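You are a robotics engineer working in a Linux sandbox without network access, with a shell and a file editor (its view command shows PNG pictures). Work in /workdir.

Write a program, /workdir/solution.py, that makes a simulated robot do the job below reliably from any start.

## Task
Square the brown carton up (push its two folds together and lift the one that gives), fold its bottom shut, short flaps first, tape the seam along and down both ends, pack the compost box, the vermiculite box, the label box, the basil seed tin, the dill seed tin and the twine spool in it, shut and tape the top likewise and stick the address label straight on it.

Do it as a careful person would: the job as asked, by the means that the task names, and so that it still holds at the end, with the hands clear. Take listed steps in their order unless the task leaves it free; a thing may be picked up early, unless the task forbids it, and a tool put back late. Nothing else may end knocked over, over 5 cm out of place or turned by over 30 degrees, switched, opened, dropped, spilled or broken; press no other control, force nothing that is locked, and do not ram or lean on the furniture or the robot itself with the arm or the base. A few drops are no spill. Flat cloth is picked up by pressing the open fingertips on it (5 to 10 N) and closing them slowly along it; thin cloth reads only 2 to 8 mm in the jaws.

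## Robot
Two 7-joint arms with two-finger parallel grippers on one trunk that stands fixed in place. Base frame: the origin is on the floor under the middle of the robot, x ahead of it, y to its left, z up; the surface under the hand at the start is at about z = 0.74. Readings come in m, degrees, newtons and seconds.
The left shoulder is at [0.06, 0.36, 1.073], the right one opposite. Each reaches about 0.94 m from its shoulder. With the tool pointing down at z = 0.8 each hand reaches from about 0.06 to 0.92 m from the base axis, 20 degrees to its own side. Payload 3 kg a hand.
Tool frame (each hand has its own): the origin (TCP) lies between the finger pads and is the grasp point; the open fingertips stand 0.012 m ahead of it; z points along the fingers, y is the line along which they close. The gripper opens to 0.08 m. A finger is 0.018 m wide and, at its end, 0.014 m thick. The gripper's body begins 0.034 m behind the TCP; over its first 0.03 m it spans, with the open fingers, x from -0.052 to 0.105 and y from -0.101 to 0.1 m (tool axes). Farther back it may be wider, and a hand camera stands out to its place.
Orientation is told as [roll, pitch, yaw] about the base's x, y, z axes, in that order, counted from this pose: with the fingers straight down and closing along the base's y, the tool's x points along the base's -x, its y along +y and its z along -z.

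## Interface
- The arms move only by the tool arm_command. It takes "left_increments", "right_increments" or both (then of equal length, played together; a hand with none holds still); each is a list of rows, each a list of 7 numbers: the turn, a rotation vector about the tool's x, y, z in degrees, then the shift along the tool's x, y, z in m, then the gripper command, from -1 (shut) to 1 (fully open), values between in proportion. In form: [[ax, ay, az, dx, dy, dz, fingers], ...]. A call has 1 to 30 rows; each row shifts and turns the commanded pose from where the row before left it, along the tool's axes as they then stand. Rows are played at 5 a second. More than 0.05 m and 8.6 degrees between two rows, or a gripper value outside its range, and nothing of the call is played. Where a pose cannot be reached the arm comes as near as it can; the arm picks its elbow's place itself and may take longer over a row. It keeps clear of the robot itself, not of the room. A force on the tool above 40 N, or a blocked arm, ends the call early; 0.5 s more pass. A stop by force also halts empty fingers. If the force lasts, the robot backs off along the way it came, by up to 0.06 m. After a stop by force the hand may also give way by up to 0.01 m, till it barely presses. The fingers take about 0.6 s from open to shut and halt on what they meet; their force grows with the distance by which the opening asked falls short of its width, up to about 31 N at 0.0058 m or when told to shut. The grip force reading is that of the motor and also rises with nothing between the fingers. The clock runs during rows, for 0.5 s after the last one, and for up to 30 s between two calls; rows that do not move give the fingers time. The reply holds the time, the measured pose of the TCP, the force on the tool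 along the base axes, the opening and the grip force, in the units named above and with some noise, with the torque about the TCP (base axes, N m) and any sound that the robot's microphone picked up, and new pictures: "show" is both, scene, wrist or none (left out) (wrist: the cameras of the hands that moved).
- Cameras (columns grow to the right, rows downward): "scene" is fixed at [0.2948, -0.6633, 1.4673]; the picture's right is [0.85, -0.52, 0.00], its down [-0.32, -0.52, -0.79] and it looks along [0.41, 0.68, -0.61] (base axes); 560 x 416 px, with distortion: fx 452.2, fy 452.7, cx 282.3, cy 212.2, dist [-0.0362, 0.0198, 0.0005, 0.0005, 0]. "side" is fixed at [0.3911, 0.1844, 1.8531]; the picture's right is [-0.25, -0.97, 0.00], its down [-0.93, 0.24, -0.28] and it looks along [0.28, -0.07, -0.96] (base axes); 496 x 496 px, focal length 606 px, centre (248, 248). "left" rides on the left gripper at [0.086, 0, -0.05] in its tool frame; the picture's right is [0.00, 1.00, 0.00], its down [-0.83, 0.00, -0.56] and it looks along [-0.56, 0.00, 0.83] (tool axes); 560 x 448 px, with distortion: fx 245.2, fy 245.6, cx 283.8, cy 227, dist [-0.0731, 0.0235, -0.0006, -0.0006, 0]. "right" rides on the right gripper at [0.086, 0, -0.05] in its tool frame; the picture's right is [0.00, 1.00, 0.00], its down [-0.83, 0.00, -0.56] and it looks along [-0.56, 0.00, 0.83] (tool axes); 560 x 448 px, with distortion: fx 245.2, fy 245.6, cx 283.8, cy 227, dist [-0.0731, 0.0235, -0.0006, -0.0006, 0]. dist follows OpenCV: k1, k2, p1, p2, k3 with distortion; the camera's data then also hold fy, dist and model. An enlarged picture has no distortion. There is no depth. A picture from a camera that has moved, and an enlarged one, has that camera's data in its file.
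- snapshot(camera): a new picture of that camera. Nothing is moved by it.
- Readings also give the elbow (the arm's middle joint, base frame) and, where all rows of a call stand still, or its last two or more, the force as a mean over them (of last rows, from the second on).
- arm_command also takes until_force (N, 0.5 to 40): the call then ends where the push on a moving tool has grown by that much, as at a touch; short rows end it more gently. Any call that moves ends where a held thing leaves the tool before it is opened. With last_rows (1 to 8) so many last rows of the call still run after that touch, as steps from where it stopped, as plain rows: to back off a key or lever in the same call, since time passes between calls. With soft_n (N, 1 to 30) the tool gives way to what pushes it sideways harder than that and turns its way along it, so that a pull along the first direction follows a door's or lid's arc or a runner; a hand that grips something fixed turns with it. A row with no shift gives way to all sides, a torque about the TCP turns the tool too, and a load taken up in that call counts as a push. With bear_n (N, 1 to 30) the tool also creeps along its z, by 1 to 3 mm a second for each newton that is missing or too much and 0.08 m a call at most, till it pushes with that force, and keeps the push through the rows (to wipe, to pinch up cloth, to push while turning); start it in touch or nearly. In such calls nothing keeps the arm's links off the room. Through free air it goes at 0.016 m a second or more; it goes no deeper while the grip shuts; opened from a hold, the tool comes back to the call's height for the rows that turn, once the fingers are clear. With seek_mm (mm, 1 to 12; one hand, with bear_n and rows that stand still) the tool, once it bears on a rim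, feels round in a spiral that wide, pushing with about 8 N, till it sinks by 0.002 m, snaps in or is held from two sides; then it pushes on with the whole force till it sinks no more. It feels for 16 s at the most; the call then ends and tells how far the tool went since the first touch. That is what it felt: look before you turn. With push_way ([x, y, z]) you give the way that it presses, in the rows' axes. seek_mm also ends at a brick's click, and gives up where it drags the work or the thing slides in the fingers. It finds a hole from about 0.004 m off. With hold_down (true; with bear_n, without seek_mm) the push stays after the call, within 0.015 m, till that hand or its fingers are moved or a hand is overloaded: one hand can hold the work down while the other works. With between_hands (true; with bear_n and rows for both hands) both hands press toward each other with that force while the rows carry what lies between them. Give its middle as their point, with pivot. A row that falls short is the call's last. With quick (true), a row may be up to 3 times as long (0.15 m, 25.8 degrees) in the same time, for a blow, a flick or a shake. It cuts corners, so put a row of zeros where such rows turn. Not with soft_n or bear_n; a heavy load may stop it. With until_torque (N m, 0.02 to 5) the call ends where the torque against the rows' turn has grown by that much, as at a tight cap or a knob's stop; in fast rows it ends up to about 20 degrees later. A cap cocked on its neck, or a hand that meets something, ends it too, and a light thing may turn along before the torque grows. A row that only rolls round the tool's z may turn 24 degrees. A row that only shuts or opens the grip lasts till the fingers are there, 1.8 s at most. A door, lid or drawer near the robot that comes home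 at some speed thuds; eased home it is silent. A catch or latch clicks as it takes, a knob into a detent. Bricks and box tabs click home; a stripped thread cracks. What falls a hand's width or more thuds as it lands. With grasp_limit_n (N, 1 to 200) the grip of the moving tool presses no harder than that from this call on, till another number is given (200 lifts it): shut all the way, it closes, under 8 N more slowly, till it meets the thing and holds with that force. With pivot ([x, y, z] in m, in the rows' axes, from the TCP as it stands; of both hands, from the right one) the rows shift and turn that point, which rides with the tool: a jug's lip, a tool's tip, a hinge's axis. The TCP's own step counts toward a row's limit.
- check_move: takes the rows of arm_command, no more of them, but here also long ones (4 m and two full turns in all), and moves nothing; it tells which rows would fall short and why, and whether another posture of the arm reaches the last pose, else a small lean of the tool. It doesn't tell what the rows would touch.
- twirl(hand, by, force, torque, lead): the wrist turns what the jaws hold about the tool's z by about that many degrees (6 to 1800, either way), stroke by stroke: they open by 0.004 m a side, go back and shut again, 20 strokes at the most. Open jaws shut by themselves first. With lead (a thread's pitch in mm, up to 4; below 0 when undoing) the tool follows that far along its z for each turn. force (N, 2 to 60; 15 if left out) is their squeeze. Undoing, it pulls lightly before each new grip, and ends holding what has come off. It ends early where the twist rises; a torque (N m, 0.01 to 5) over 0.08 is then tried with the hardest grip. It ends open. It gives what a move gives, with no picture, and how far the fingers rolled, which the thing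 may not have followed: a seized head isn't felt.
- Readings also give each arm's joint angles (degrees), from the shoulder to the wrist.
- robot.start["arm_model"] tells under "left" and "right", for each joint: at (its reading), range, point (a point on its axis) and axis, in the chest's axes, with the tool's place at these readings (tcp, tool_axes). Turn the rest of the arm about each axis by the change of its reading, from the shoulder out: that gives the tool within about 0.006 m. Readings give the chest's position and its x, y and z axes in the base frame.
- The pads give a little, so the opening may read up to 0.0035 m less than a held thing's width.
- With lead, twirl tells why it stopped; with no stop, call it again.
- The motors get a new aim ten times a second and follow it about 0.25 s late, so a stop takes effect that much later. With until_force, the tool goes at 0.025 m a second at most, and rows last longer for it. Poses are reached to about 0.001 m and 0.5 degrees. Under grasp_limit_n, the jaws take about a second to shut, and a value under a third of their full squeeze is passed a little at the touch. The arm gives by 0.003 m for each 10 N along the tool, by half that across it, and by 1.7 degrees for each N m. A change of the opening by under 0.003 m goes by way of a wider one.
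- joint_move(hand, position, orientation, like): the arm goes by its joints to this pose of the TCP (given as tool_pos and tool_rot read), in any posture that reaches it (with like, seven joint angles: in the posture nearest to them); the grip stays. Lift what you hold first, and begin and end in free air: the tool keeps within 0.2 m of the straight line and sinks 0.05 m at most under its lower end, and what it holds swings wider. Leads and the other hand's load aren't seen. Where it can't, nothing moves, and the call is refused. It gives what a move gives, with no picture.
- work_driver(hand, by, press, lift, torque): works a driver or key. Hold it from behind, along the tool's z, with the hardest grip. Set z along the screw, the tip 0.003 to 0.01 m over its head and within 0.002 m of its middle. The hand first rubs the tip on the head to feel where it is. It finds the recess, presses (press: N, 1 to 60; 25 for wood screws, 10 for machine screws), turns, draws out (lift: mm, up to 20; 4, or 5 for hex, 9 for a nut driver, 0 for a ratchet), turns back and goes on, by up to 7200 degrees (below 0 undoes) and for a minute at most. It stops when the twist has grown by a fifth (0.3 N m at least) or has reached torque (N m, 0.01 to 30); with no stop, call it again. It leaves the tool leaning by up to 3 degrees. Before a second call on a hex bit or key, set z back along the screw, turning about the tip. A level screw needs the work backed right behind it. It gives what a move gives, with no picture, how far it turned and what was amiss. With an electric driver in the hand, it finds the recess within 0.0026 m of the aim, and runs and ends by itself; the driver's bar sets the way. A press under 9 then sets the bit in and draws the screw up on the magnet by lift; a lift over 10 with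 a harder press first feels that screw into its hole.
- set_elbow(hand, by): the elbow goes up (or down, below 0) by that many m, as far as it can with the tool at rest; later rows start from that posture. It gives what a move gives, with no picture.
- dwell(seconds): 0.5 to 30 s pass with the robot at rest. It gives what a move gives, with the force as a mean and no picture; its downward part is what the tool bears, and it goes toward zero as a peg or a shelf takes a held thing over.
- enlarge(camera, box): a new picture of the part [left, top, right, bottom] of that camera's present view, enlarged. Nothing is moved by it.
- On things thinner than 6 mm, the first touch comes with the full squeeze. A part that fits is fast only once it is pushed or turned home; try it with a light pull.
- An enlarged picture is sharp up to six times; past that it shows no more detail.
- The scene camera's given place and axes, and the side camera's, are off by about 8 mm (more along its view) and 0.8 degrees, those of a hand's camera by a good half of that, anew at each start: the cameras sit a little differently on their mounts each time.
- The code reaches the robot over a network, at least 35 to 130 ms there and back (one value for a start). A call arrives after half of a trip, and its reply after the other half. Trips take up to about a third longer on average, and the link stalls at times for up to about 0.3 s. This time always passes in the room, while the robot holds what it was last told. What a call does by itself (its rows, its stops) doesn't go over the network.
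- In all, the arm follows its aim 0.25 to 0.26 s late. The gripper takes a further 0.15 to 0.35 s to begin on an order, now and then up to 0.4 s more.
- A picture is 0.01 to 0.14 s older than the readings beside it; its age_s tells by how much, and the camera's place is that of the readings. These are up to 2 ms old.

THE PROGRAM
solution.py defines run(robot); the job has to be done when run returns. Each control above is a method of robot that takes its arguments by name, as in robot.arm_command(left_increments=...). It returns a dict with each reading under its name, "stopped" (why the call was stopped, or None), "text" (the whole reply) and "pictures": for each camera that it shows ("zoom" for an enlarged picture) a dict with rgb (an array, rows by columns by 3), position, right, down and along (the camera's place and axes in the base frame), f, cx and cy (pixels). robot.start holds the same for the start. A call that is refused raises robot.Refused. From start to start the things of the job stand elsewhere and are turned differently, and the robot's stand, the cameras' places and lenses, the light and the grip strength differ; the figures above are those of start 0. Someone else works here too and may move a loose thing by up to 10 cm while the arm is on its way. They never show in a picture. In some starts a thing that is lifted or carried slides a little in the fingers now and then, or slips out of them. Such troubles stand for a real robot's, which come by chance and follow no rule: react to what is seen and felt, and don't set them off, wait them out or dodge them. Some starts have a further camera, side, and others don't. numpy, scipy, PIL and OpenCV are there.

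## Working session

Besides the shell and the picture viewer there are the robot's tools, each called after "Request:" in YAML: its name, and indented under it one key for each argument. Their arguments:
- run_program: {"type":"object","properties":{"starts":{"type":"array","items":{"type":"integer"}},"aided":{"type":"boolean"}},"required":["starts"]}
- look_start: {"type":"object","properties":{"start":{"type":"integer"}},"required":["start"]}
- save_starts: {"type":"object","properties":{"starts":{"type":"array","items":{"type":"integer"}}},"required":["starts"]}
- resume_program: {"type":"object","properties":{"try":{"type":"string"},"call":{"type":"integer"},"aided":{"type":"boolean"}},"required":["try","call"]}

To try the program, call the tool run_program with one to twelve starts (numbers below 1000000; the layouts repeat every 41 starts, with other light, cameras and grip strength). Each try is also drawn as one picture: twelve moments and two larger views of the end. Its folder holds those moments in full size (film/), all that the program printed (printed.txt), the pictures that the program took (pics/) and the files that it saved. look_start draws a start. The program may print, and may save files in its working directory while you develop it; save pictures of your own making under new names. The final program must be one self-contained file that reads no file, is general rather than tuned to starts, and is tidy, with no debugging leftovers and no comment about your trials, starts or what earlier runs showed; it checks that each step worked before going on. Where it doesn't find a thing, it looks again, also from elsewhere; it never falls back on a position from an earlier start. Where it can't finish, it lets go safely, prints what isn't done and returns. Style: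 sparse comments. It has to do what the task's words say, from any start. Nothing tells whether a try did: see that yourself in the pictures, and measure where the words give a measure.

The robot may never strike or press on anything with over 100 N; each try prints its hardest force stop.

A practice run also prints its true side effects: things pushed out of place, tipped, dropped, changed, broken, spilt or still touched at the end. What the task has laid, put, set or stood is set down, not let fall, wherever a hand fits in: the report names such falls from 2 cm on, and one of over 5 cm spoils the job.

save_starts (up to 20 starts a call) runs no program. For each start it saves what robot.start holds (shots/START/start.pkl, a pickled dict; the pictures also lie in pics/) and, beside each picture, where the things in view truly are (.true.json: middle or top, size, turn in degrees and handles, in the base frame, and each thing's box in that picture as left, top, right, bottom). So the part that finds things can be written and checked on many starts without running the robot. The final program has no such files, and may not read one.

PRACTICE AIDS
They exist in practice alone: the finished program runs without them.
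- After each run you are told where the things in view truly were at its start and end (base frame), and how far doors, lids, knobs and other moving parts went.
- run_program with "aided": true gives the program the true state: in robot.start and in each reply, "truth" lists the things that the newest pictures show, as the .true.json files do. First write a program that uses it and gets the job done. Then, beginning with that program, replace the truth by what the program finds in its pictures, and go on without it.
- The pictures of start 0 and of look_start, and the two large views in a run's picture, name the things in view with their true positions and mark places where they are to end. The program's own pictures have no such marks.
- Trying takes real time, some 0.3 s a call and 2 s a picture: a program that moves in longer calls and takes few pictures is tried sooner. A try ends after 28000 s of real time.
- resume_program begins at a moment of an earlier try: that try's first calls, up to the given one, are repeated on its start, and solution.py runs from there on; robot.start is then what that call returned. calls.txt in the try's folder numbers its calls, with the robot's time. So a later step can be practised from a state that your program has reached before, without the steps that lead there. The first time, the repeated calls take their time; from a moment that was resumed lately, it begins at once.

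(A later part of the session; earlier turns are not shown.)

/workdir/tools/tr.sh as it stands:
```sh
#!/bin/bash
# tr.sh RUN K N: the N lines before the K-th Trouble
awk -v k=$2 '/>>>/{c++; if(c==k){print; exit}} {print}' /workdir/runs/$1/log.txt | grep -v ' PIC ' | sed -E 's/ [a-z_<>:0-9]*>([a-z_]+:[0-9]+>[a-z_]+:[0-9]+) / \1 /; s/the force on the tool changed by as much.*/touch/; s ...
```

```bash
cd /workdir; cat src/d_things.py src/e_plan.py src/z_dev.py
```

```text
# ---------------------------------------------------------------- the things of the job

# Colours: ranges of log(red/green), log(blue/green) and log(green) over the table's.
BROWN = ((0.17, 0.55), (-0.32, 0.03), (-1.2, 0.4))
YELLOW = ((0.1, 0.42), (-1.2, -0.28), (-0.6, 0.8))
WHITE = ((0.0, 0.24), (0.07, 0.33), (0.2, 1.2))
GREEN = ((-0.9, -0.1), (-0.5, 0.05), (-0.9, 0.5))
BLUE = ((-0.7, 0.03), (0.3, 1.3), (-0.9, 0.4))
RED = ((0.6, 1.8), (-0.08, 0.4), (-1.5, 0.2))
CREAM = ((0.06, 0.22), (-0.01, 0.14), (-0.3, 0.6))


class Good(Thing):
    """The slot is its place in the carton; the hold is how far off its middle, how slanted and how deep it is gripped."""

    def __init__(self, name, colour, size, slot, hold, round_=False):
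        super().__init__(name, colour, [], 0)
        length, width, height = size
        if round_:
            lying = drum(0, width / 2, width / 2, -height / 2, height / 2)[:, [0, 2, 1]]
            self.ways = [(drum(0, 0, width / 2, 0, height), 0, hold), (lying, 180, (0, 0, 0.012))]
        else:
            self.ways = [(slab(*size), 180, hold), (slab(length, height, width), 180, hold),
                         (slab(width, height, length), 180, (0, 0, 0.012))]
        self.slot, self.fallen = slot, False
        self.lay(self.ways[0])

    def lay(self, way):
        part, self.period, self.hold = way
        self.parts, self.face, self.size = [part], [part], np.ptp(part, axis=0)

    def contrast(self, view):
        return cv2.morphologyEx(view.busy, cv2.MORPH_CLOSE, np.ones((5, 5)))


class Flat(Thing):
    """The flat carton; its x runs from the fold that stays down to the fold that gives."""

    def __init__(self):
        profile = ((-1, 0), (-1, 0.007), (-0.17, 0.0128), (1, 0.0128), (1, 0.0053), (0.17, 0))
        parts = [np.array([(x * length, k * width, z) for x, z in profile for k in (1, -1)])
                 for length, width in ((0.181, 0.0505), (0.1775, 0.1263))]
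        super().__init__('flat carton', BROWN, parts, 180, face=[slab(0.356, 0.252, 0.012)], sided=True)

    def telling(self, views):
        """Darkness where the slits between the upper layer's flaps should be."""
        points = np.array([[(x, k * y, 0.011) for x in np.arange(-0.038, -0.022, 0.001)]
                           for y in np.arange(0.062, 0.12, 0.008) for k in (1, -1)])
        found = [view.sample(view.tone[..., 2], placed(points, self.pose)) for view in views]
        dark = np.concatenate([(np.median(light, 1) - light.min(1))[seen.all(1)] for light, seen in found])
        return dark.sum() / (len(dark) + 3)


class Label(Thing):
    """The label on its feeder; its x runs from the overhanging end to the far one."""

    def __init__(self):
        super().__init__('address label', WHITE, [block(-0.057, 0.057, -0.038, 0.038, 0.075, 0.075)], 180, sided=True)

    def bodies(self):
        return [block(-0.035, 0.088, -0.06, 0.06, 0, 0.076), block(-0.057, 0, -0.038, 0.038, 0, 0.076)]

    def telling(self, views):
        """The feeder goes on beyond the label's far end, so no table shows there."""
        points = placed(grid(0.064, 0.08, -0.045, 0.045, 0.07), self.pose)
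        found = [view.sample(view.empty, points) for view in views]
        empty = np.concatenate([bare[seen] for bare, seen in found])
        return -empty.sum() / (len(empty) + 3)

    def contrast(self, view):
        light = cv2.morphologyEx(view.tone[..., 2], cv2.MORPH_CLOSE, np.ones((5, 5)))
        return 0.4 * np.maximum(light, -0.3)


HALF_LENGTH, HALF_WIDTH, HALF_HEIGHT = 0.1085, 0.0785, 0.0545
CARD, FLAP = 0.0035, 0.075
LONG_HINGE, SHORT_HINGE = 0.051, 0.047
ON_FLAPS = LONG_HINGE + FLAP


class Carton(Thing):
    """The opened carton; after the yaw its pose holds its skew and the angles of the upper flaps (90: shut)."""

    def __init__(self):
        super().__init__('carton', BROWN, None, 180, face=[slab(0.217, 0.157, 0.005)])
        self.middle, self.bottom = HALF_WIDTH, ON_FLAPS

    def expect(self, place, yaw, middle, short=0, long=0):
        """The height of its middle tells how it stands: on its side, on its top flaps or on its bottom."""
        self.middle = middle
        self.pose = vec(place[0], place[1], yaw, 0, short, short, long, long)

    def shape(self, pose):
        skew = math.tan(math.radians(pose[3]))
        if self.middle == HALF_WIDTH:
            parts = [block(-0.105, 0.105, -self.bottom, ON_FLAPS, 0, 0.157),
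                     block(-0.1085, 0.1085, 0.004 - self.bottom, 0.122, CARD, 0.1535)]
            return [p @ vec((1, 0, 0), (0, 1, 0), (sin(pose[3]), 0, cos(pose[3]))) for p in parts]
        rim = self.middle + LONG_HINGE - 0.0015
        parts = [block(-0.105, 0.105, -0.0785, 0.0785, 0, rim), block(-0.1085, 0.1085, -0.075, 0.075, 0.004, rim - 0.003)]
        for out, angle, reach, span, z in zip((-X, X, -Y, Y), pose[4:], (0.1065, 0.1065, 0.0765, 0.0765),
                                              (0.072, 0.072, 0.1025, 0.1025), rim - vec(0.004, 0.004, 0, 0)):
            axes = vec(cos(angle) * Z - sin(angle) * out, np.cross(Z, out), sin(angle) * Z + cos(angle) * out)
            parts.append(reach * out + z * Z + block(0, FLAP + 0.001, -span, span, 0, CARD) @ axes)
        return [p @ vec((1, 0, 0), (skew, 1, 0), (0, 0, 1)) for p in parts]


GUN_MIDDLE = vec(0.139, -0.0515, 0)  # from the roller, whose x runs toward the handle's end


def make_things():
    handle, roll, roller, hub, plate, guide = (part - GUN_MIDDLE for part in (
        block(0.1615, 0.292, -0.0452, -0.0228, 0.0155, 0.0425), drum(0.1036, -0.06, 0.055, 0.005, 0.053),
        drum(0, 0, 0.0117, 0.004, 0.054), drum(0.1036, -0.06, 0.036, 0.05, 0.053), block(0.012, 0.168, -0.06, 0, 0, 0.01),
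        np.vstack([drum(0.012, -0.02, 0.01, 0.004, 0.054), drum(0.07, -0.08, 0.01, 0.004, 0.054)])))
    gun = Thing('tape gun', RED, [handle, roll, roller], 360, face=[handle, hub], veils=[plate, guide])
    easel = [np.array([(x, y, z) for x in (-0.211, 0.211) for y, z in profile]) for profile in
             (((-0.0965, 0), (0.052, 0.265), (0.054, 0.264)), ((-0.0965, 0), (0.098, 0), (0.01, 0.19)))]
    leaflet = Thing('leaflet', CREAM, easel, 180, face=[slab(0.42, 0.19, 0.005)], sided=True)
    leaflet.slack = 0.008
    goods = [Good('compost box', BROWN, (0.078, 0.052, 0.04), (-0.05, -0.018), (0.022, 27, 0.009)),
             Good('vermiculite box', YELLOW, (0.07, 0.045, 0.036), (0.05, -0.022), (0.02, 33, 0.009)),
             Good('label box', WHITE, (0.098, 0.028, 0.02), (-0.05, 0.031), (0.041, 28, 0.008)),
             Good('basil seed tin', GREEN, (0.045, 0.045, 0.025), (-0.04, -0.018), (0, 0, 0.013), True),
             Good('dill seed tin', BLUE, (0.045, 0.045, 0.025), (0.016, -0.022), (0, 0, 0.013), True),
             Good('twine spool', BROWN, (0.042, 0.042, 0.04), (0.05, 0.025), (0, 0, 0.007), True)]
    return Flat(), gun, Label(), leaflet, goods


# ---------------------------------------------------------------- finding room

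# Where both arms work well on the standing carton, and the table space that they need there and for squaring.
STANDS = [vec(x, y, -55) for x, y in ((0.46, -0.035), (0.452, -0.03), (0.445, -0.025))]
STAND_ZONE = vec((-0.21, -0.19, 0), (0.285, -0.19, 0), (0.285, 0.1, 0), (0.23, 0.16, 0), (-0.21, 0.16, 0))
SQUARE_ZONE = vec(*[(x, k * y, 0) for x, y in ((-0.335, 0.04), (-0.25, 0.128), (0.22, 0.128), (0.3, 0.04)) for k in (1, -1)])
PEEL_ZONE = block(-0.225, -0.125, -0.032, 0.032, 0, 0)
ARMS_ZONE = block(0, 0.76, -0.8, 0.8, 0, 0)

Grasp = namedtuple('Grasp', 'spot bearing pitch width opening cant', defaults=[0])
GUN_GRIP, GUN_PITCH = 0.18, 25
GUN_AXES = vec((-cos(GUN_PITCH), 0, -sin(GUN_PITCH)), (0, -1, 0), (-sin(GUN_PITCH), 0, cos(GUN_PITCH)))
GUN_GRASP = Grasp(vec(GUN_GRIP - TIP * sin(GUN_PITCH), -0.034, 0.032 - TIP * cos(GUN_PITCH)) - GUN_MIDDLE,
                  180, GUN_PITCH, 0.023, 0.06)
GUN_HUB = vec(0.1036, -0.06, 0.053) - GUN_MIDDLE
LEAFLET_GRASPS = [Grasp(vec(0, 0.0408, 0.243), b, pitch, 0.002, 0.07, -29.3 * cos(b)) for b in (0, 180) for pitch in (0, 20)]


def facing(d):
    """Gives each hand the one of the two opposite directions that lies on its side."""
    d = d if d[1] + 0.3 * d[0] > 0 else -d
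    return {'left': d, 'right': -d}


def apart(a, b):
    """The gap between two convex polygons, below zero if they overlap."""
    return -min(depths(a, b).max(0).min(), depths(b, a).max(0).min())


def hand_points(gap):
    fingers = [(x, k * (gap / 2 + y * thick), z) for x in (-0.009, 0, 0.009) for k in (1, -1) for y in (0, 1)
               for z, thick in ((TIP, 0.014), (0, 0.018), (-0.011, 0.022), (-0.022, 0.026))]
    body = [(k * x, y, z) for y in np.linspace(-0.102, 0.102, 15) for k in (1, -1)
            for x, z in ((0.02, -0.034), (0.03, -0.06), (0.03, -0.105))]
    camera = [(x, y, z) for y in (-0.016, 0, 0.016) for x, z in
              ((-0.052, -0.042), (-0.052, -0.078), (0.05, -0.05), (0.075, -0.04), (0.097, -0.048), (0.109, -0.067))]
    wrist = [(r * cos(a), r * sin(a), z) for a in range(0, 360, 30) for r, z in ((0.06, -0.13), (0.08, -0.19), (0.11, -0.23))]
    return np.array(fingers + body + camera + wrist)


def walls(things, place=None):
    return [ConvexHull(placed(body, t.pose if place is None else place)).equations for t in things for body in t.bodies()]


def room(pose, obstacles):
    points = pose[0] + hand_points(pose[2]) @ pose[1].T
    gaps = [(points @ planes[:, :3].T + planes[:, 3]).max(1).min() for planes in obstacles]
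    return min(gaps + [4 * (points[:, 2].min() - TABLE)])


def hand_pose(place, grasp):
    d = heading(place[2] + grasp.bearing)
    R = turn(d, grasp.cant) @ frame(-Z * cos(grasp.pitch) + d * sin(grasp.pitch), d)
    return placed(grasp.spot, place) - TIP * R[:, 2], R, grasp.opening


def good_grasps(good, packing):
    """For packing, a box is taken aslant near one end, so that it reaches down to the carton's floor."""
    length, width, height = good.size
    ways = [(b, width) for b in (range(0, 360, 30) if good.period == 0 else (0, 180))]
    if not packing and good.period and length < 0.072:
        ways += [(90, length), (270, length)]
    holds = [good.hold] if packing else [(0, pitch, min(0.02, height - 0.009)) for pitch in (0, 14, 28)]
    return [Grasp((height - depth) * Z - back * heading(b), b, pitch, w, min(OPEN, w + slack))
            for b, w in ways for back, pitch, depth in holds for slack in (0.022, 0.013)]


def touches_on(spot, gap):
    return [Grasp(spot, b, pitch, gap, gap) for b in range(0, 360, 30) for pitch in (0, 14, 28)]


def best_grasp(place, grasps, obstacles, hands=HANDS, least=6):
    best = (-np.inf, None)
    for grasp in grasps:
        pose = hand_pose(place, grasp)
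        free = min(room(pose, obstacles), room(shifted(pose, 0.06 * Z), obstacles))
        for hand in hands if free > 0.004 else ():
            (q, margin), (_, above) = (natural(hand, pose[0] + up * Z, pose[1]) for up in (0, 0.07))
            if min(margin, above) > least and twisted(q[None])[0] < 45 / least:
                score = (min(margin, above, 24) / 12 + min(free, 0.016) / 0.008 + 20 * (grasp.opening - grasp.width)
                         - grasp.pitch / 50 - abs(q[6] + 60) / 300 - abs(q[4]) / 100
                         - 2 * dist(pose[0][:2], SHOULDER[hand][:2]))
                best = max(best, (score, (hand, grasp)), key=lambda b: b[0])
    return best[1]


def flat_touches(start, goal):
    """Where the fingertips lie on the flat carton to slide it: about its middle, in reach and clear of the other arm."""
    left = 0 if facing(heading(goal[2]))['left'] @ heading(goal[2]) > 0 else 180
    for off in (0, 0.025, -0.025, 0.045, -0.045):
        spots = {(h, b): 0.12 * heading(b) + vec(off, 0.055 * SIDE[h] * cos(start[2]) ** 5, 0.0115)
                 for h, b in zip(HANDS, (left, 180 - left))}
        reach = {h: dist(placed(spot, start)[:2], SHOULDER[h][:2]) for (h, _), spot in spots.items()}
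        if max(reach.values()) < 0.775:
            break
    return {h: Grasp(spot, b, -10 * (0.42 < reach[h] < 0.62), 0.06, 0.06) for (h, b), spot in spots.items()}


def moved(thing, pose, shift=0.012, spin=8):
    return dist(thing.pose[:2], pose[:2]) > shift or thing.period > 0 and abs(wrap(thing.pose[2] - pose[2])) > spin


def drag_path(start, goal, lag):
    spin = wrap(goal[2] - start[2])
    return [vec(*(start[:2] + (goal[:2] - start[:2]) * t), start[2] + spin * t ** lag) for t in np.linspace(0, 1, 13)]


def plan_work(flat, loose, stuck, fixed, table):
    """Picks the places for squaring and for standing the carton that have the fewest things in the way."""
    loose, stuck, fixed = ([t.footprint() for t in things] for things in (loose, stuck, fixed))

    def stuck_in(zones):
        return sum(min(apart(zone, shape) for zone in zones) < 0.015 for shape in stuck)

    def cost(zones):
        gaps = [min(apart(zone, shape) for zone in zones) for shape in fixed + loose]
        return (sum(300 * max(0, 0.015 - gap) for gap in gaps[:len(fixed)])
                + sum(gap < 0.015 for gap in gaps[len(fixed):]))

    stand = next((s for s in STANDS if min(apart(ground(STAND_ZONE, s), f) for f in fixed) > 0.01), STANDS[-1])
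    outline, plans = flat.parts[1], []
    for x, y, yaw, flip, lag in itertools.product((0.43, 0.47, 0.52), (-0.07, -0.02, 0.03), (-60, -75, -90), (0, 180), (0.6, 1, 2)):
        goal = vec(x, y, yaw + flip)
        spin = abs(wrap(goal[2] - flat.pose[2]))
        left_end = facing(heading(goal[2]))['left'] @ turn(Z, goal[2] - flat.pose[2])
        if spin < 105 and left_end[1] > -0.1 and depth_in(table, flat.footprint(goal)).min() > 0:
            path = drag_path(flat.pose, goal, lag)
            swept, needed = [ground(outline, p) for p in path[2::2]], [ground(SQUARE_ZONE, goal), ground(STAND_ZONE, stand)]
            cramp = sum(max(0, 0.4 - dist((goal + 0.2 * d - SHOULDER[h])[:2])) for h, d in facing(heading(yaw)).items())
            effort = spin / 200 + dist(goal[:2], stand[:2]) * 3 + abs(lag - 1) / 20 + 200 * cramp
            plans.append((cost(swept + needed) + 5 * stuck_in(swept) + effort, goal, lag, swept, needed))
    if not plans:
        raise Failed('there is no room to square the carton')
    return (stand, *min(plans, key=lambda p: p[0])[1:])


# ==== development harness (not part of the final program)
import pickle, traceback, time as _time, os
_log = open('log.txt', 'w')
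def log(*a):
    print(*[np.round(x, 4).tolist() if isinstance(x, np.ndarray) else round(float(x), 4) if isinstance(x, float) else x for x in a], file=_log, flush=True)
class Spy:
    def __init__(s, r, n): s.r = r; s.n = n; s.start = r.start; s.Refused = r.Refused; s.T = {}; s.note(r.start); s.pics = []; s.last = r.start
    def note(s, out):
        for x in out.get('truth') or []: s.T[x['name']] = dict(x, n=s.n)
    def __getattr__(s, k):
        def call(**kw):
            fr = [f for f in traceback.extract_stack()[:-1] if f.filename == __file__ or f.filename.endswith('solution.py')]
            where = '>'.join(f'{f.name}:{f.lineno}' for f in fr if f.name not in ('run', 'call', 'go', 'move', 'shift', 'fly', 'view', 'look', '<listcomp>', 'wrapped'))[-70:]
            try: out = getattr(s.r, k)(**kw)
            except s.r.Refused as e:
                log('   REFUSED', where, k, str(e)[:160]); raise
            s.n += 1; s.note(out)
            extra = [x for x in out['text'].split('\n') if not any(x.startswith(p) for p in ('t:', 'left_', 'right_', 'stops so far', 'chest', 'right joints', 'left joints'))]
            if k == 'snapshot':
                s.pics.append((s.n, kw['camera'], out['pictures'][kw['camera']], out.get('truth'), s.last.get(kw['camera'] + '_finger_gap')))
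                log(s.n, where, 'PIC', kw['camera']); return out
            s.last = out
            hs = [h for h in HANDS if h + '_increments' in kw or kw.get('hand') == h] or HANDS
            log(s.n, out['t'], where, *[f"|{h[0]} {np.round(out[h + '_tool_pos'], 3).tolist()} F{out[h + '_contact_force']} g{out[h + '_finger_gap']:.3f} q{np.round(out[h + '_joint angles']).astype(int).tolist()}".replace(', ', ',') for h in hs], *(['\n      !', str(extra)[:260]] if extra else []))
            return out
        return call
def true_pose(th, T):
    n = {'flat carton': 'brown carton', 'tape gun': 'red tape gun', 'carton': 'brown carton'}.get(th.name, th.name)
    if n not in T or th.pose is None: return ''
    x = T[n]; c = np.array(x['centre'][:2]); y = x['yaw']
    if th.name == 'flat carton': c = c + .075 * heading(y)[:2]
    if th.name == 'carton' and th.middle != HALF_WIDTH:
        w = heading(y + 90)[:2]; c = c + .07675 * w * np.sign((th.pose[:2] - c) @ w)
    if n == 'red tape gun': y += 180
    if n == 'address label': y += 90
    fl = ' '.join(sorted(''.join(w[0] for w in k.split()[2:]) + f"={v['now']:.0f}" for k, v in T.items() if 'now' in v and th.name == 'carton' and v['n'] >= x['n'] - 1))
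    return f"err(mm,deg) {np.round((th.pose[:2] - c) * 1e3, 1).tolist()} {wrap(th.pose[2] - y, 180):.1f} tilt {x.get('tilt')} age {SPY.n - x['n']} {fl}"
def _wrap(fn):
    def wrapped(thing, views, *a, **k):
        ok = fn(thing, views, *a, **k)
        log('   ', fn.__name__, thing.name, ok, thing.pose if thing.pose is not None else None, np.array(agreement(thing, views)).round(2) if thing.pose is not None else '', true_pose(thing, SPY.T))
        SPY.fits.append((SPY.n, len(views), thing.name, ok, thing.pose, getattr(thing, 'middle', None)))
        return ok
    return wrapped
follow, find = _wrap(follow), _wrap(find)
_hub = hub_slip
def hub_slip(view):
    out = _hub(view); log('    hub', out.round(1), {k: v for k, v in SPY.T.get('red tape gun', {}).items() if k in ('tilt', 'yaw')}); return out
_shows = Job.tape_shows
def _ts(job):
    ok = _shows(job); log('    tape shows', ok, np.round(job.shown, 2)); return ok
Job.tape_shows = _ts
_col = coloured
def coloured(*a):
    out = _col(*a); log('    coloured', out); return out
_print = print
def print(*a, **k):
    if 'file' not in k: log('  >>>', *a)
    _print(*a, **k)
    if 'file' not in k and str(a[0]).startswith('Trouble'):
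        TROUBLES.append(1)
        if len(TROUBLES) > 4: raise RuntimeError('too many troubles')
TROUBLES = []
def run(robot):
    global SPY
    k0, state = 0, None
    if RESUME:
        n0, k0, state = pickle.load(open(RESUME, 'rb'))
    SPY = Spy(robot, n0 if RESUME else 0); SPY.__dict__['fits'] = []
    SPY.start.setdefault('arm_model', None)
    job = Job(SPY)
    if state:
        arms = state.pop('arms'); job.arms.__dict__.update(arms)
        for t in [job.flat, job.gun, job.label, job.leaflet, job.carton] + job.goods: t.__dict__.update(state['things'][t.name])
        job.__dict__.update(state['job']); job.packed = [g for g in job.goods if g.name in state['packed']]
        job.homes = {t: state['homes'][t.name] for t in [job.gun, job.label, job.leaflet] + job.goods if t.name in state['homes']}
    try:
        for k, (name, step) in enumerate(job.steps()):
            if k < k0: continue
            things = [job.flat, job.gun, job.label, job.leaflet, job.carton] + job.goods
            pickle.dump((SPY.n, k, dict(arms={a: v for a, v in job.arms.__dict__.items() if a not in ('robot', 'last')},
                things={t.name: {a: v for a, v in t.__dict__.items() if a in ('pose', 'middle', 'bottom', 'face', 'size', 'parts', 'hold', 'period', 'fallen', 'sided')} for t in things}, packed=[g.name for g in job.packed], homes={t.name: p for t, p in job.homes.items()},
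                job={a: v for a, v in job.__dict__.items() if a not in ('arms', 'flat', 'gun', 'label', 'leaflet', 'carton', 'goods', 'packed', 'homes', 'views')})), open(f'state{k}.pkl', 'wb'))
            if k > LAST: break
            log('=====', k, name, 'call', SPY.n); t0 = _time.process_time()
            job.attempt(step) if hasattr(job, 'attempt') else step()
            log('      cpu', round(_time.process_time() - t0, 1))
            if k == 0: pickle.dump(({t.name: t.pose for t in job.others()}, job.table), open('layout.pkl', 'wb'))
            if k == 0: log('   mounts', *[m * 1e3 for m in job.arms.mount.values()], *[f'\n      {t.name} {np.round(t.pose, 3).tolist()} {true_pose(t, SPY.T)}' for t in job.others()])
    except Exception as e:
        log('FAILED', traceback.format_exc()[-700:]); print('FAILED', name, repr(e))
        try:
            for h in HANDS: SPY.snapshot(camera=h)
        except Exception: pass
    pickle.dump((SPY.pics, SPY.fits, job.arms.mount), open('pics.pkl', 'wb'))
```

```bash
cd /workdir; cat src/b_arm.py; ls runs | tail -12; ls runs/057_start142 runs/057_start142/film
```

```text
# ---------------------------------------------------------------- the arms

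DOWN = np.diag([-1.0, 1.0, -1.0])
CHEST = vec(0, 0, 1.073)
SHOULDER = {h: vec(0.06, 0.36 * SIDE[h], 1.073) for h in HANDS}
JOINT_MIN = vec(-164, -99, -164, 6, -164, -33, -209)
JOINT_MAX = vec(164, 99, 164, 174, 164, 179, 119)
CAMERA = vec(0.086, 0, -0.05)
CAMERA_AXES = vec((0, -0.827, -0.5623), (1, 0, 0), (0, -0.5623, 0.827))
TIP = 0.012
OPEN, SHUT = 0.08, 0.0
GENTLE, UNLIMITED = 18, 200


def leaning(out, angle):
    """Fingers down, the hand leaning toward out, its camera on that side."""
    return frame(-Z * cos(angle) - out * sin(angle), out)


def home(hand, outward=10, reach=0.55):
    """At the usual reach, the upper arm can stand upright there and turn freely."""
    return level(SHOULDER[hand] + reach * heading(outward * SIDE[hand]), 1.08), leaning(SIDE[hand] * Y, 0)


def inner_tip_at(point, R, gap=None):
    return point - R @ vec(-0.009, 0, TIP), R, gap


def outer_tip_at(point, R, gap=None):
    return point - R @ vec(0.009, 0, TIP), R, gap


def shifted(pose, by):
    return (pose[0] + by, *pose[1:])


def looking(eye, target, right):
    along = unit(target - eye)
    right = unit(right - along * (right @ along))
    u, _, v = np.linalg.svd(np.column_stack([right, np.cross(along, right), along]) @ CAMERA_AXES.T)
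    return eye - u @ v @ CAMERA, u @ v


def margins(q):
    margin = np.minimum(q - JOINT_MIN, JOINT_MAX - q)
    margin[:, 3] = np.minimum(margin[:, 3] * 1.5, q[:, 3] - 35)
    return margin.min(1)


def twisted(q):
    return (q[:, 2] / 60) ** 2 + (q[:, 4] / 60) ** 2


def elbow_out(q):
    return twisted(q) + np.maximum(0, 40 + q[:, 1] * np.sin(np.radians(q[:, 0])))


def wrist_over(q):
    return ((q[:, 4] + 120) / 8) ** 2


def postures(hand, p, R):
    """Joint angles that reach a pose, one set for each step of the last joint, with their margins to the limits."""
    m = -SIDE[hand]
    q7 = np.arange(-205, 118, 3.0)
    c, s = np.cos(np.radians(m * q7))[:, None], np.sin(np.radians(m * q7))[:, None]
    x, y, z = R.T
    axis6, offset6 = s * x + c * y, s * y - c * x
    wrist = p - 0.207 * z - 0.088 * offset6 - SHOULDER[hand]
    d, e = np.linalg.norm(wrist, axis=-1), unit(wrist)
    upper, fore = math.hypot(0.316, 0.0825), math.hypot(0.384, 0.0825)
    found = []
    with np.errstate(invalid='ignore'):
        at_wrist = np.arccos((fore ** 2 + d * d - upper ** 2) / (2 * fore * d)) + math.atan(0.0825 / 0.384)
        at_shoulder = np.arccos((upper ** 2 + d * d - fore ** 2) / (2 * upper * d)) + math.atan(0.0825 / 0.316)
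        ez, ex = e @ z, (e * offset6).sum(-1)
        for branch in (1, -1):
            bend = (np.arctan2(ex, ez) + branch * np.arccos(np.cos(at_wrist) / np.hypot(ez, ex)))[:, None]
            axis5 = np.cos(bend) * z + np.sin(bend) * offset6
            up = -unit(axis5 - e * (axis5 * e).sum(-1, keepdims=True))
            axis3 = np.cos(at_shoulder)[:, None] * e + np.sin(at_shoulder)[:, None] * up
            axis4 = np.cross(up, e)
            q1, q2 = np.degrees(np.arctan2(axis3[:, 1], axis3[:, 0])), np.degrees(np.arccos(axis3[:, 2]))
            q3, q6 = angle_about(unit(np.cross(Z, axis3)), axis4, axis3), angle_about(axis5, z, axis6)
            rest = [angle_about(axis3, axis5, axis4), m * angle_about(axis4, axis6, axis5), (q6 + 90) % 360 - 90, q7]
            found += [np.stack([m * q1, q2, m * q3, *rest], -1),
                      np.stack([m * (q1 % 360 - 180), -q2, m * (q3 % 360 - 180), *rest], -1)]
    q = np.vstack(found)
    q = q[margins(q) > 0]
    return q, margins(q)


def natural(hand, p, R):
    """The least twisted posture at a pose, and its margin."""
    q, margin = postures(hand, p, R)
    if not len(q):
        return None, -1
    i = np.argmin((20 / (margin + 2)) ** 2 + twisted(q))
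    return q[i], margin[i]


def between(poses, step=0.03, sweep=6):
    out = [poses[0][:2]]
    for (p, R, *_), (q, Q, *_) in zip(poses, poses[1:]):
        spin = Rotation.from_matrix(Q @ R.T).as_rotvec()
        n = max(1, math.ceil(max(dist(p, q) / step, math.degrees(dist(spin)) / sweep) - 1e-6))
        out += [(p + (q - p) * t, Rotation.from_rotvec(spin * t).as_matrix() @ R) for t in np.arange(1, n + 1) / n]
    return out


def kinematics(model, q):
    """The tool's places, axes and Jacobians at many postures."""
    R, t, points, axes = np.tile(np.eye(3), (len(q), 1, 1)), CHEST, [], []
    for angle, at, point, axis in zip(q.T, model['at'], np.array(model['point']), unit(model['axis'])):
        points.append(R @ point + t)
        axes.append(R @ axis)
        R = R @ Rotation.from_rotvec(np.outer(np.radians(angle - at), axis)).as_matrix()
        t = points[-1] - R @ point
    tcp = R @ model['tcp'] + t
    return tcp, R @ np.transpose(model['tool_axes']), np.dstack([np.cross(axes, tcp - points), axes]).transpose(1, 2, 0)


def followed(model, q, poses):
    """The arm follows poses with the least joint motion: where that takes these postures, and their least margins."""
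    least = np.full(len(q), 90.0)
    for p, R, *_ in poses:
        for _ in range(2):
            tcp, axes, jacobian = kinematics(model, q)
            miss = np.c_[p - tcp, Rotation.from_matrix(R @ axes.transpose(0, 2, 1)).as_rotvec()]
            q = q + np.degrees(np.linalg.pinv(jacobian) @ miss[..., None])[..., 0]
        least = np.minimum(least, margins(q))
    return q, least


def route(model, hand, start, approach, work, bias):
    """The cost and the chain of postures to one that gets through the work; the bias adds to the last posture's cost."""
    q, cost, history = np.array([start], float), np.zeros(1), []
    for p, R in approach:
        before, (q, margin) = q, postures(hand, p, R)
        if not len(q):
            return np.inf, None
        jump = np.abs(q[:, None] - before).max(-1)
        total = cost + (jump / 15) ** 2 + (jump / 25) ** 6
        cost = total.min(1) + 0.3 * (20 / (margin + 2)) ** 2
        history.append((q, total.argmin(1)))
    kept = np.where(np.abs(q[:, None] - q).max(-1) < 10, followed(model, q, work)[1], np.inf).min(1)
    cost += 4 * (20 / (np.maximum(kept, 0) + 2)) ** 2 - np.minimum(kept, 0) + 5 * bias(q)
    i, chain = cost.argmin(), []
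    for q, back in history[::-1]:
        chain.insert(0, q[i])
        i = back[i]
    return cost.min(), chain


def swing(start, goal, turns=0):
    """Poses on a straight way to the goal, and how far they twist about the fingers."""
    (p0, R0), (p, R) = start[:2], goal[:2]
    axis = np.cross(R0[:, 2], R[:, 2])
    tip = math.degrees(math.atan2(dist(axis), R0[:, 2] @ R[:, 2]))
    twist = angle_about(turn(axis, tip) @ R0[:, 0], R[:, 0], R[:, 2]) + 360 * turns
    n = max(1, math.ceil(max(dist(p, p0) / 0.045, math.hypot(twist, tip) / 7.9)))
    way = [(p0 + (p - p0) * t, turn(axis, tip * t) @ R0 @ turn(Z, twist * t)) for t in np.arange(1, n + 1) / n]
    way[0] += tuple(goal[2:])
    return way, twist


def windings(hand, q, way):
    """The way with the shortest twists and, if that nears the last joint's end, with a turn more on its highest leg."""
    legs = list(zip(way, way[1:]))
    twists = [swing(*leg)[1] for leg in legs]
    sweep = wrap(bearing(way[-1][0] - SHOULDER[hand]) - bearing(way[0][0] - SHOULDER[hand]))
    roll = q[6] + q[4] * cos(q[5]) - SIDE[hand] * (sweep + sum(twists)) + 45
    free = max(range(len(legs)), key=lambda i: (abs(twists[i]) > 25, min(p[0][2] for p in legs[i])))
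    return [[pose for i, leg in enumerate(legs) for pose in swing(*leg, turns * (i == free))[0]]
            for turns in [0] + [np.sign(roll) * SIDE[hand]] * int(abs(roll) > 145)]


class Arms:
    """Moves the hands through poses (place, axes and, if it is to change, the opening) in the base frame."""

    def __init__(self, robot):
        self.robot, self.last, self.models = robot, robot.start, robot.start['arm_model']
        self.mount = {h: np.zeros(9) for h in HANDS}
        self.opening = {h: OPEN for h in HANDS}
        self.aim, self.bearing = {}, {}
        self.heard = ''
        for hand in HANDS:
            self.resync(hand)

    def place(self, hand):
        return vec(*self.last[hand + '_tool_pos']) - self.mount[hand][6:]

    def axes(self, hand):
        return Rotation.from_euler('xyz', self.last[hand + '_tool_rot'], degrees=True).as_matrix() @ DOWN

    def force(self, hand):
        return vec(*self.last[hand + '_contact_force'])

    def gap(self, hand):
        return self.last[hand + '_finger_gap']

    def joints(self, hand):
        return vec(*self.last[hand + '_joint angles'])

    def resync(self, hand):
        R = self.axes(hand)
        push = R.T @ self.force(hand)
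        give = R @ (push * (0.00015, 0.00015, 0.0003)) if dist(push) > 2.5 else 0
        self.aim[hand] = (self.place(hand) - give, R)

    def by(self, hand, *shifts):
        return [shifted(self.aim[hand], s) for s in shifts]

    def rows(self, hand, goal, n):
        p, R = self.aim[hand]
        if len(goal) > 2 and goal[2] is not None:
            self.opening[hand] = goal[2]
        spin = Rotation.from_matrix(R.T @ goal[1]).as_rotvec() / n
        out = []
        for _ in range(n):
            out.append([*np.degrees(spin), *(R.T @ (goal[0] - p) / n), min(1, self.opening[hand] / 0.04 - 1)])
            R = R @ Rotation.from_rotvec(spin).as_matrix()
        self.aim[hand] = goal[:2]
        return [[float(x) for x in row] for row in out]

    def go(self, ways, step=0.046, sweep=8.1, hold=0, jolts=1, **options):
        """Plays the hands' lists of poses side by side; tells whether an asked-for touch ended it."""
        rows, legs = {h: [] for h in ways}, []
        for i in range(max(map(len, ways.values()))):
            goals = {h: way[min(i, len(way) - 1)] for h, way in ways.items()}
            n = max(len(between([self.aim[h], goal], step, sweep)) - 1 for h, goal in goals.items())
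            for h, goal in goals.items():
                rows[h] += self.rows(h, goal, n)
            legs += [i] * n
        for h in ways:
            self.bearing.pop(h, None)
            rows[h] += [[0.0] * 6 + rows[h][-1][6:]] * hold
        self.heard, stopped = '', None
        for i in range(0, max(map(len, rows.values())), 30):
            self.last = self.robot.arm_command(**{h + '_increments': r[i:i + 30] for h, r in rows.items()}, **options)
            self.heard += self.last['text']
            stopped = self.last['stopped']
            if stopped:
                break
        for h in ways:
            if stopped or 'bear_n' in options or dist(self.place(h), self.aim[h][0]) > 0.004 + 0.0004 * dist(self.force(h)):
                self.resync(h)
        jolt = bool(stopped) and 'passed its limit' in stopped
        if not stopped or 'as was asked' in stopped or jolt and 'until_force' in options:
            return bool(stopped)
        if not (jolt and jolts):
            raise Failed(stopped.split(';')[0])
        for h, force in list(self.bearing.items()):
            self.resync(h)
            self.bear_down(h, force)
        row = re.search(r'row (\d+)', stopped)
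        leg = legs[min(i + (int(row[1]) if row else 30), len(legs)) - 1]
        return self.go({h: way[min(leg, len(way) - 1):] for h, way in ways.items()}, step, sweep, hold, jolts - 1, **options)

    def move(self, hand, *poses, **options):
        return self.go({hand: list(poses)}, **options)

    def shift(self, hand, *shifts, **options):
        return self.go({hand: self.by(hand, *shifts)}, **options)

    def grip(self, hand, opening, hold=4):
        self.move(hand, (*self.aim[hand], opening), hold=hold)

    def squeeze(self, hand, limit):
        self.move(hand, (*self.aim[hand], SHUT), hold=5, grasp_limit_n=limit)

    def release(self, hand, opening):
        self.grip(hand, opening)
        self.move(hand, self.aim[hand], grasp_limit_n=UNLIMITED)

    def press(self, hand, pose, force, hold, **options):
        """Goes to the pose while bearing straight down with the force."""
        self.move(hand, pose, hold=hold, bear_n=force, push_way=(self.aim[hand][1].T @ -Z).tolist(), **options)

    def bear_down(self, hand, force):
        """Leaves the hand pushing down until it is moved again."""
        self.press(hand, self.aim[hand], force, 8, hold_down=True)
        self.bearing[hand] = force

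    def touch(self, hand, pose, way, force, step=0.003):
        """Feels along the way for what is expected at the pose; tells how far beyond it that lay (inf: nowhere)."""
        beyond = -np.inf
        for _ in range(4):
            if not self.move(hand, shifted(pose, way), step=step, until_force=force):
                return np.inf
            before, beyond = beyond, (self.place(hand) - pose[0]) @ unit(way)
            if beyond > -0.004 or beyond - before < 0.0015:
                break
        return beyond

    def wait(self, seconds):
        self.last = self.robot.dwell(seconds=seconds)

    def arrived(self, hand, pose, slack=0.008):
        return (dist(self.place(hand), pose[0]) < slack
                and Rotation.from_matrix(self.axes(hand).T @ pose[1]).magnitude() < 7.5 * slack)

    def steer(self, hand, way, work=(), bias=twisted):
        """Follows the way by short joint moves, ending in a posture that suits the work."""
        model, start, reached, routes = self.models[hand], self.aim[hand], 0, []
        for winding in windings(hand, self.joints(hand), [start] + way):
            approach = [start] * 5 + between([start] + winding) + [way[-1][:2]] * 3
            routes.append((*route(model, hand, self.joints(hand), approach, between(way[-1:] + list(work)), bias), approach))
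        _, chain, approach = min(routes, key=lambda r: r[0])
        if not chain:
            raise Failed(f'the {hand} arm cannot reach there')
        for k, pose in enumerate(approach):
            if k + 1 < len(approach):
                straight = kinematics(model, np.linspace(self.joints(hand), chain[k + 1], 5))[0]
                aside = np.linalg.norm(straight[:, None] - [a[0] for a in approach[reached:k + 2]], axis=-1).min(1).max()
                if aside < 0.03 and np.abs(chain[k + 1] - self.joints(hand)).max() < 55:
                    continue
            if self.joint_move(hand, pose, chain[k]):
                reached = k
        if not self.arrived(hand, way[-1]):
            self.move(hand, *approach[reached:], hold=1)
        if not self.arrived(hand, way[-1]):
            raise Failed(f'the {hand} arm did not get into its posture')
        self.aim[hand] = way[-1][:2]

    def fly(self, ways, work=None, hold=0):
        """Moves through free air; by the joints where the arm would meet a limit on the way or in the work after it."""
        work, easy = work or {}, {}
        for h, way in ways.items():
            for winding in windings(h, self.joints(h), [self.aim[h]] + way):
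                q, least = followed(self.models[h], self.joints(h)[None], winding)
                later = followed(self.models[h], q, between(way[-1:] + work.get(h, [])))[1]
                if least[0] > 1 and later[0] > (7 if h in work else 4):
                    easy.setdefault(h, winding)
        if easy:
            self.go(easy, hold=hold)
        for h in sorted(ways, key=lambda h: h in easy):
            if h not in easy:
                self.steer(h, ways[h], work.get(h, ()))
            elif not self.arrived(h, ways[h][-1]):
                self.steer(h, ways[h][-1:], work.get(h, ()))
            if ways[h][-1][2:] not in ((), (None,), (self.opening[h],)):
                self.grip(h, ways[h][-1][2], 2)

    def travel(self, goals, height, work=None, hold=0):
        """Flies to the goals, crossing the table at the given height."""
        def aloft(hand, p, R):
            out = level(p - SHOULDER[hand], 0)
            least, most = 0.36 + max(0, 0.2 * R[:, 2] @ unit(out)), np.interp(height, (0.92, 1), (0.74, 0.64))
            return p if p[2] >= height else level(SHOULDER[hand] + unit(out) * np.clip(dist(out), least, most), height)

        ways = {}
        for h, goal in goals.items():
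            p, R = self.aim[h]
            lift = next((up for up in (0.06, 0.03) if natural(h, p + up * Z, R)[1] > 5), 0)
            ways[h] = [(p + min(lift, height - p[2]) * Z, R), (aloft(h, p, R), R)] if p[2] < height - 0.01 else []
            ways[h] += [(aloft(h, *goal[:2]), *goal[1:]), goal] if goal[0][2] < height else [goal]
        self.fly(ways, work, hold)

    def joint_move(self, hand, pose, posture):
        self.bearing.pop(hand, None)
        angles = Rotation.from_matrix(pose[1] @ DOWN.T).as_euler('xyz', degrees=True)
        try:
            self.last = self.robot.joint_move(hand=hand, position=(pose[0] + self.mount[hand][6:]).tolist(),
                                              orientation=angles.tolist(), like=posture.tolist())
        except self.robot.Refused:
            return False
        self.resync(hand)
        if self.last['stopped']:
            raise Failed(self.last['stopped'].split(';')[0])
        return True

    def unwind(self, hand, outward):
        """Straightens an arm that is at home."""
        pose, posture = home(hand, outward), vec(-outward, 0, 0, 117, 0, 63, -90 - outward)
        if abs(self.joints(hand)[1]) > 25:
            self.last = self.robot.set_elbow(hand=hand, by=0.4)
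            self.resync(hand)
        if np.abs(self.joints(hand) - posture).max() > 12:
            self.joint_move(hand, shifted(pose, 0.04 * Z), posture)

    def untwist(self, hand):
        """An arm's posture drifts as it works; tells whether it could be set right on the spot."""
        q, posture = self.joints(hand), natural(hand, *self.aim[hand])[0]
        off = np.inf if posture is None else np.abs(q - posture).max()
        return off < 12 or off < 75 and self.joint_move(hand, self.aim[hand], posture)
053_start128
053_start141
054_start137
054_start142
054_start152
054_start161
055_start0
056_start142
057_start134
057_start142
057_start152
057_start156
runs/057_start142:
calls.txt
film
film.png
layout.pkl
log.txt
pics
pics.pkl
printed.txt
solution.py
state0.pkl
state1.pkl

runs/057_start142/film:
00_0s.png
01_30s.png
02_55s.png
03_75s.png
04_99s.png
05_125s.png
06_155s.png
07_216s.png
08_280s.png
09_333s.png
10_414s.png
11_506s.png
```

```bash
cd /workdir; cut -c1-230 runs/057_start142/log.txt | tail -60 | cut -c1-200
```

```text
    follow tape gun False [0.6947, 0.1677, 270.4935] [0.0, 0.0] err(mm,deg) [-86.3, -118.3] -17.5 tilt 176 age 0 
    find tape gun False [0.6947, 0.1677, 270.4935] [0.0, 0.0] err(mm,deg) [-86.3, -118.3] -17.5 tilt 176 age 0 
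277 469.7 nes:1465>put_aside:1422>take:1334>approach:1323>locate:1262>travel:434 |r [0.569,0.064,1.105] F[-1.0,0.4,0.4] g0.080 q[30,23,13,82,-5,79,3]
278 01>clear_zones:1465>put_aside:1422>take:1334>approach:1323>locate:1262 PIC right
    follow tape gun False [0.6947, 0.1677, 270.4935] [0.0, 0.0] err(mm,deg) [-86.3, -118.3] -17.5 tilt 176 age 0 
    find tape gun False [0.6947, 0.1677, 270.4935] [0.0, 0.0] err(mm,deg) [-86.3, -118.3] -17.5 tilt 176 age 0 
279 474.3 ake:1334>approach:1323>locate:1264><genexpr>:1264>scan:1203>travel:434 |l [0.447,0.249,1.113] F[0.4,-0.4,-0.8] g0.080 q[-6,-27,19,137,10,72,7] |r [0.442,-0.249,1.114] F[-0.3,-0.3,0.9] g0.080
280 side:1422>take:1334>approach:1323>locate:1264><genexpr>:1264>scan:1203 PIC left
281 side:1422>take:1334>approach:1323>locate:1264><genexpr>:1264>scan:1203 PIC right
282 476.7 ake:1334>approach:1323>locate:1264><genexpr>:1264>scan:1203>travel:434 |l [0.555,0.344,1.114] F[-0.4,0.1,-0.2] g0.080 q[-6,-9,9,122,-1,70,-42] |r [0.558,-0.342,1.116] F[-0.2,0.7,0.7] g0.080 
283 side:1422>take:1334>approach:1323>locate:1264><genexpr>:1264>scan:1203 PIC left
284 side:1422>take:1334>approach:1323>locate:1264><genexpr>:1264>scan:1203 PIC right
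285 480.0 ake:1334>approach:1323>locate:1264><genexpr>:1264>scan:1203>travel:434 |l [0.65,0.375,1.12] F[0.7,0.6,-0.7] g0.080 q[-8,8,6,101,0,75,-94] |r [0.653,-0.373,1.122] F[-0.5,0.2,-0.8] g0.080 q[14
286 side:1422>take:1334>approach:1323>locate:1264><genexpr>:1264>scan:1203 PIC left
287 side:1422>take:1334>approach:1323>locate:1264><genexpr>:1264>scan:1203 PIC right
288 483.3 ake:1334>approach:1323>locate:1264><genexpr>:1264>scan:1203>travel:434 |l [0.638,0.234,1.109] F[-0.9,0.1,-0.5] g0.080 q[-3,2,15,113,2,57,-167] |r [0.64,-0.232,1.112] F[-0.3,-0.1,0.1] g0.080 
289 side:1422>take:1334>approach:1323>locate:1264><genexpr>:1264>scan:1203 PIC left
290 side:1422>take:1334>approach:1323>locate:1264><genexpr>:1264>scan:1203 PIC right
291 485.8 ake:1334>approach:1323>locate:1264><genexpr>:1264>scan:1203>travel:434 |l [0.458,0.201,1.066] F[-0.6,-0.2,-0.1] g0.080 q[-4,-28,32,148,-14,48,-100] |r [0.46,-0.2,1.069] F[0.0,-0.4,0.4] g0.08
292 side:1422>take:1334>approach:1323>locate:1264><genexpr>:1264>scan:1203 PIC left
293 side:1422>take:1334>approach:1323>locate:1264><genexpr>:1264>scan:1203 PIC right
    follow tape gun False [0.6947, 0.1677, 270.4935] [0.0, 0.0] err(mm,deg) [-86.3, -118.3] -17.5 tilt 176 age 3 
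    find tape gun False [0.6947, 0.1677, 270.4935] [0.0, 0.0] err(mm,deg) [-86.3, -118.3] -17.5 tilt 176 age 3 
294 495.4 ake:1334>approach:1323>locate:1264><genexpr>:1264>scan:1203>travel:434 |l [0.435,0.27,1.097] F[-0.5,-0.2,0.7] g0.080 q[-43,-31,48,132,20,87,46] |r [0.436,-0.268,1.1] F[0.1,0.5,-0.1] g0.080 q
295 side:1422>take:1334>approach:1323>locate:1264><genexpr>:1264>scan:1203 PIC left
296 side:1422>take:1334>approach:1323>locate:1264><genexpr>:1264>scan:1203 PIC right
297 498.0 ake:1334>approach:1323>locate:1264><genexpr>:1264>scan:1203>travel:434 |l [0.681,0.386,1.104] F[-0.7,-0.1,0.4] g0.080 q[-45,20,50,94,-18,77,10] |r [0.682,-0.384,1.105] F[-0.1,0.3,0.3] g0.080
298 side:1422>take:1334>approach:1323>locate:1264><genexpr>:1264>scan:1203 PIC left
299 side:1422>take:1334>approach:1323>locate:1264><genexpr>:1264>scan:1203 PIC right
300 500.3 ake:1334>approach:1323>locate:1264><genexpr>:1264>scan:1203>travel:434 |l [0.679,0.172,1.108] F[0.3,0.4,0.3] g0.080 q[-23,30,56,84,-31,86,-8] |r [0.679,-0.17,1.11] F[-0.9,-0.3,0.9] g0.080 q[
301 side:1422>take:1334>approach:1323>locate:1264><genexpr>:1264>scan:1203 PIC left
302 side:1422>take:1334>approach:1323>locate:1264><genexpr>:1264>scan:1203 PIC right
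303 503.2 ake:1334>approach:1323>locate:1264><genexpr>:1264>scan:1203>travel:434 |l [0.362,0.227,1.102] F[0.2,0.0,-0.8] g0.080 q[-16,-50,38,149,17,75,-82] |r [0.364,-0.225,1.106] F[0.1,0.4,-0.3] g0.08
304 side:1422>take:1334>approach:1323>locate:1264><genexpr>:1264>scan:1203 PIC left
305 side:1422>take:1334>approach:1323>locate:1264><genexpr>:1264>scan:1203 PIC right
    follow tape gun False [0.6947, 0.1677, 270.4935] [0.0, 0.0] err(mm,deg) [-86.3, -118.3] -17.5 tilt 176 age 3 
    find tape gun False [0.6947, 0.1677, 270.4935] [0.0, 0.0] err(mm,deg) [-86.3, -118.3] -17.5 tilt 176 age 3 
  >>> Trouble: the tape gun is not to be found.
FAILED ^^
  File "solution.py", line 1265, in locate
    raise Failed(f'the {thing.name} is not to be found')
<run_path>.Failed: the tape gun is not to be found

During handling of the above exception, another exception occurred:

Traceback (most recent call last):
  File "solution.py", line 2144, in run
    job.attempt(step) if hasattr(job, 'attempt') else step()
    ~~~~~~~~~~~^^^^^^
  File "solution.py", line 2040, in attempt
    print(f'Trouble: {trouble}.')
    ~~~~~^^^^^^^^^^^^^^^^^^^^^^^^
  File "solution.py", line 2120, in print
    if len(TROUBLES) > 4: raise RuntimeError('too many troubles')
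                          ^^^^^^^^^^^^^^^^^^^^^^^^^^^^^^^^^^^^^^^
RuntimeError: too many troubles

  >>> FAILED square the carton RuntimeError('too many troubles')
306  PIC left
307  PIC right
```

```bash
cd /workdir; grep -l "slipped out\|left the tool" runs/*/log.txt; for r in $(grep -l "slipped out\|left the tool" runs/*/log.txt); do echo "== $r"; grep -n "slipped out\|left the tool" $r | cut -c1-200 | head -8; done
```

```text
runs/044_start5/log.txt
runs/049_start5/log.txt
runs/050_start13/log.txt
runs/053_start124/log.txt
runs/054_start137/log.txt
runs/054_start152/log.txt
runs/057_start142/log.txt
runs/057_start152/log.txt
== runs/044_start5/log.txt
50:      ! ['stopped in row 1 (right hand): the held thing left the tool; the commanded pose is now the measured one']
63:<run_path>.Failed: a move was stopped (stopped in row 1 (right hand): the held thing left the tool; the commanded pose is now the measured one)
== runs/049_start5/log.txt
462:      ! ['stopped in row 6 (right hand): the held thing left the tool; the commanded pose is now the measured one']
463:  >>> Trouble: stopped in row 6 (right hand): the held thing left the tool.
== runs/050_start13/log.txt
582:      ! ['heard: thud', 'stopped in row 16 (left hand): the held thing left the tool; the commanded pose is now the measured one']
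583:  >>> Trouble: stopped in row 16 (left hand): the held thing left the tool.
794:      ! ['heard: thud', 'stopped (right hand): the held thing left the tool; the commanded pose is now the measured one']
795:  >>> Trouble: stopped (right hand): the held thing left the tool.
== runs/053_start124/log.txt
177:  >>> Trouble: the tape gun slipped out of the fingers.
179:      ! ['stopped in row 1 (right hand): the held thing left the tool; the commanded pose is now the measured one']
180:  >>> Trouble: stopped in row 1 (right hand): the held thing left the tool.
== runs/054_start137/log.txt
68:  >>> Trouble: the tape gun slipped out of the fingers.
70:      ! ['stopped in row 1 (right hand): the held thing left the tool; the commanded pose is now the measured one']
== runs/054_start152/log.txt
52:      ! ['stopped in row 4 (left hand): the held thing left the tool; the commanded pose is now the measured one']
53:  >>> Trouble: stopped in row 4 (left hand): the held thing left the tool.
== runs/057_start142/log.txt
170:      ! ['heard: thud', 'stopped in row 11 (left hand): the held thing left the tool; the commanded pose is now the measured one']
171:  >>> Trouble: stopped in row 11 (left hand): the held thing left the tool.
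== runs/057_start152/log.txt
68:      ! ['stopped in row 4 (left hand): the held thing left the tool; the commanded pose is now the measured one']
69:  >>> Trouble: stopped in row 4 (left hand): the held thing left the tool.
```

```bash
cd /workdir; tools/tr.sh 057_start142 1 22 230
```

```text
104 165.8 unwind:456>joint_move:440 |r [0.602,-0.456,1.121] F[0.2,0.2,0.0] g0.060 q[-14,-1,4,113,0,69,-100]
105 168.9 approach:1323>travel:434 |l [0.49,0.108,0.873] F[-0.8,0.2,0.3] g0.060 q[15,11,15,141,14,24,-74] |r [0.492,-0.137,0.872] F[0.6,0.9,-0.1] g0.060 q[5,10,21,143,14,24,-76]
    follow flat carton True [0.4901, -0.0156, 90.2588] [0.9, 0.9] err(mm,deg) [-0.9, -0.6] 0.3 tilt 0 age 0 
108 170.4 bring_flat:1498>drag:1428 |l [0.488,0.105,0.777] F[-1.0,0.6,-0.9] g0.060 q[17,26,13,138,15,11,-76] |r [0.491,-0.14,0.773] F[0.0,0.1,0.7] g0.060 q[10,26,16,141,12,11,-78]
109 172.2 drag:1431>touch:365 |l [0.49,0.108,0.763] F[-0.6,0.1,0.6] g0.060 q[16,28,13,138,15,10,-76] 
      ! ["stopped in row 6 (left hand): touch
110 173.8 drag:1431>touch:365 |r [0.49,-0.141,0.764] F[0.1,0.0,-0.3] g0.060 q[10,27,16,140,12,10,-78] 
      ! ["stopped in row 5 (right hand): touch
111 177.1 bring_flat:1498>drag:1433 |l [0.472,0.102,0.766] F[3.0,0.9,5.9] g0.059 q[17,27,14,140,15,9,-75] |r [0.472,-0.143,0.763] F[0.8,-1.2,3.6] g0.060 q[9,26,17,144,12,7,-78]
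112 178.5 bring_flat:1498>drag:1434 |l [0.47,0.103,0.871] F[-0.7,0.5,-0.4] g0.060 q[16,9,16,144,16,23,-74] |r [0.47,-0.142,0.872] F[0.0,0.5,-0.6] g0.060 q[5,7,22,147,16,23,-78]
    follow flat carton True [0.4727, -0.0204, 90.2134] [0.9, 0.9] err(mm,deg) [-0.3, -0.4] 0.2 tilt 0 age 0 
115 182.4 rest:1186>travel:434 |r [0.6,-0.458,1.079] F[0.0,-1.2,0.1] g0.060 q[-13,0,2,118,0,62,-101]
116 186.3 approach:1323>travel:434 |l [0.757,0.422,0.853] F[0.3,-0.3,0.2] g0.060 q[6,43,-8,90,-26,51,-72]
    follow tape gun True [0.7369, 0.4635, 270.4935] [0.99, 0.95] err(mm,deg) [-1.1, 0.5] 0.5 tilt 0 age 0 
118 187.3 put_aside:1422>take:1337 |l [0.758,0.422,0.838] F[0.8,0.0,0.4] g0.060 q[6,44,-8,89,-26,50,-72]
119 190.5 put_aside:1422>take:1338 |l [0.757,0.421,0.774] F[-0.3,-0.5,-0.9] g0.060 q[6,52,-8,87,-26,46,-69]
120 192.9 take:1339>squeeze:346 |l [0.757,0.421,0.774] F[-1.2,-0.3,0.0] g0.022 q[6,52,-8,87,-26,46,-69]
    hub [1.4, 0.6, -2.0] {'yaw': 91.0, 'tilt': 0}
122 194.5 put_aside:1422>take:1346 |l [0.756,0.422,0.845] F[-0.7,-0.3,-4.6] g0.022 q[6,43,-7,90,-26,50,-72]
123 216.3 set_down:1378>travel:434 |l [0.695,0.166,0.855] F[0.0,0.0,-1.2] g0.000 q[23,41,0,90,-26,62,-52] 
      ! ['heard: thud', 'stopped in row 11 (left hand): the held thing left the tool; the commanded pose is now the measured one']
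  >>> Trouble: stopped in row 11 (left hand): the held thing left the tool.
```

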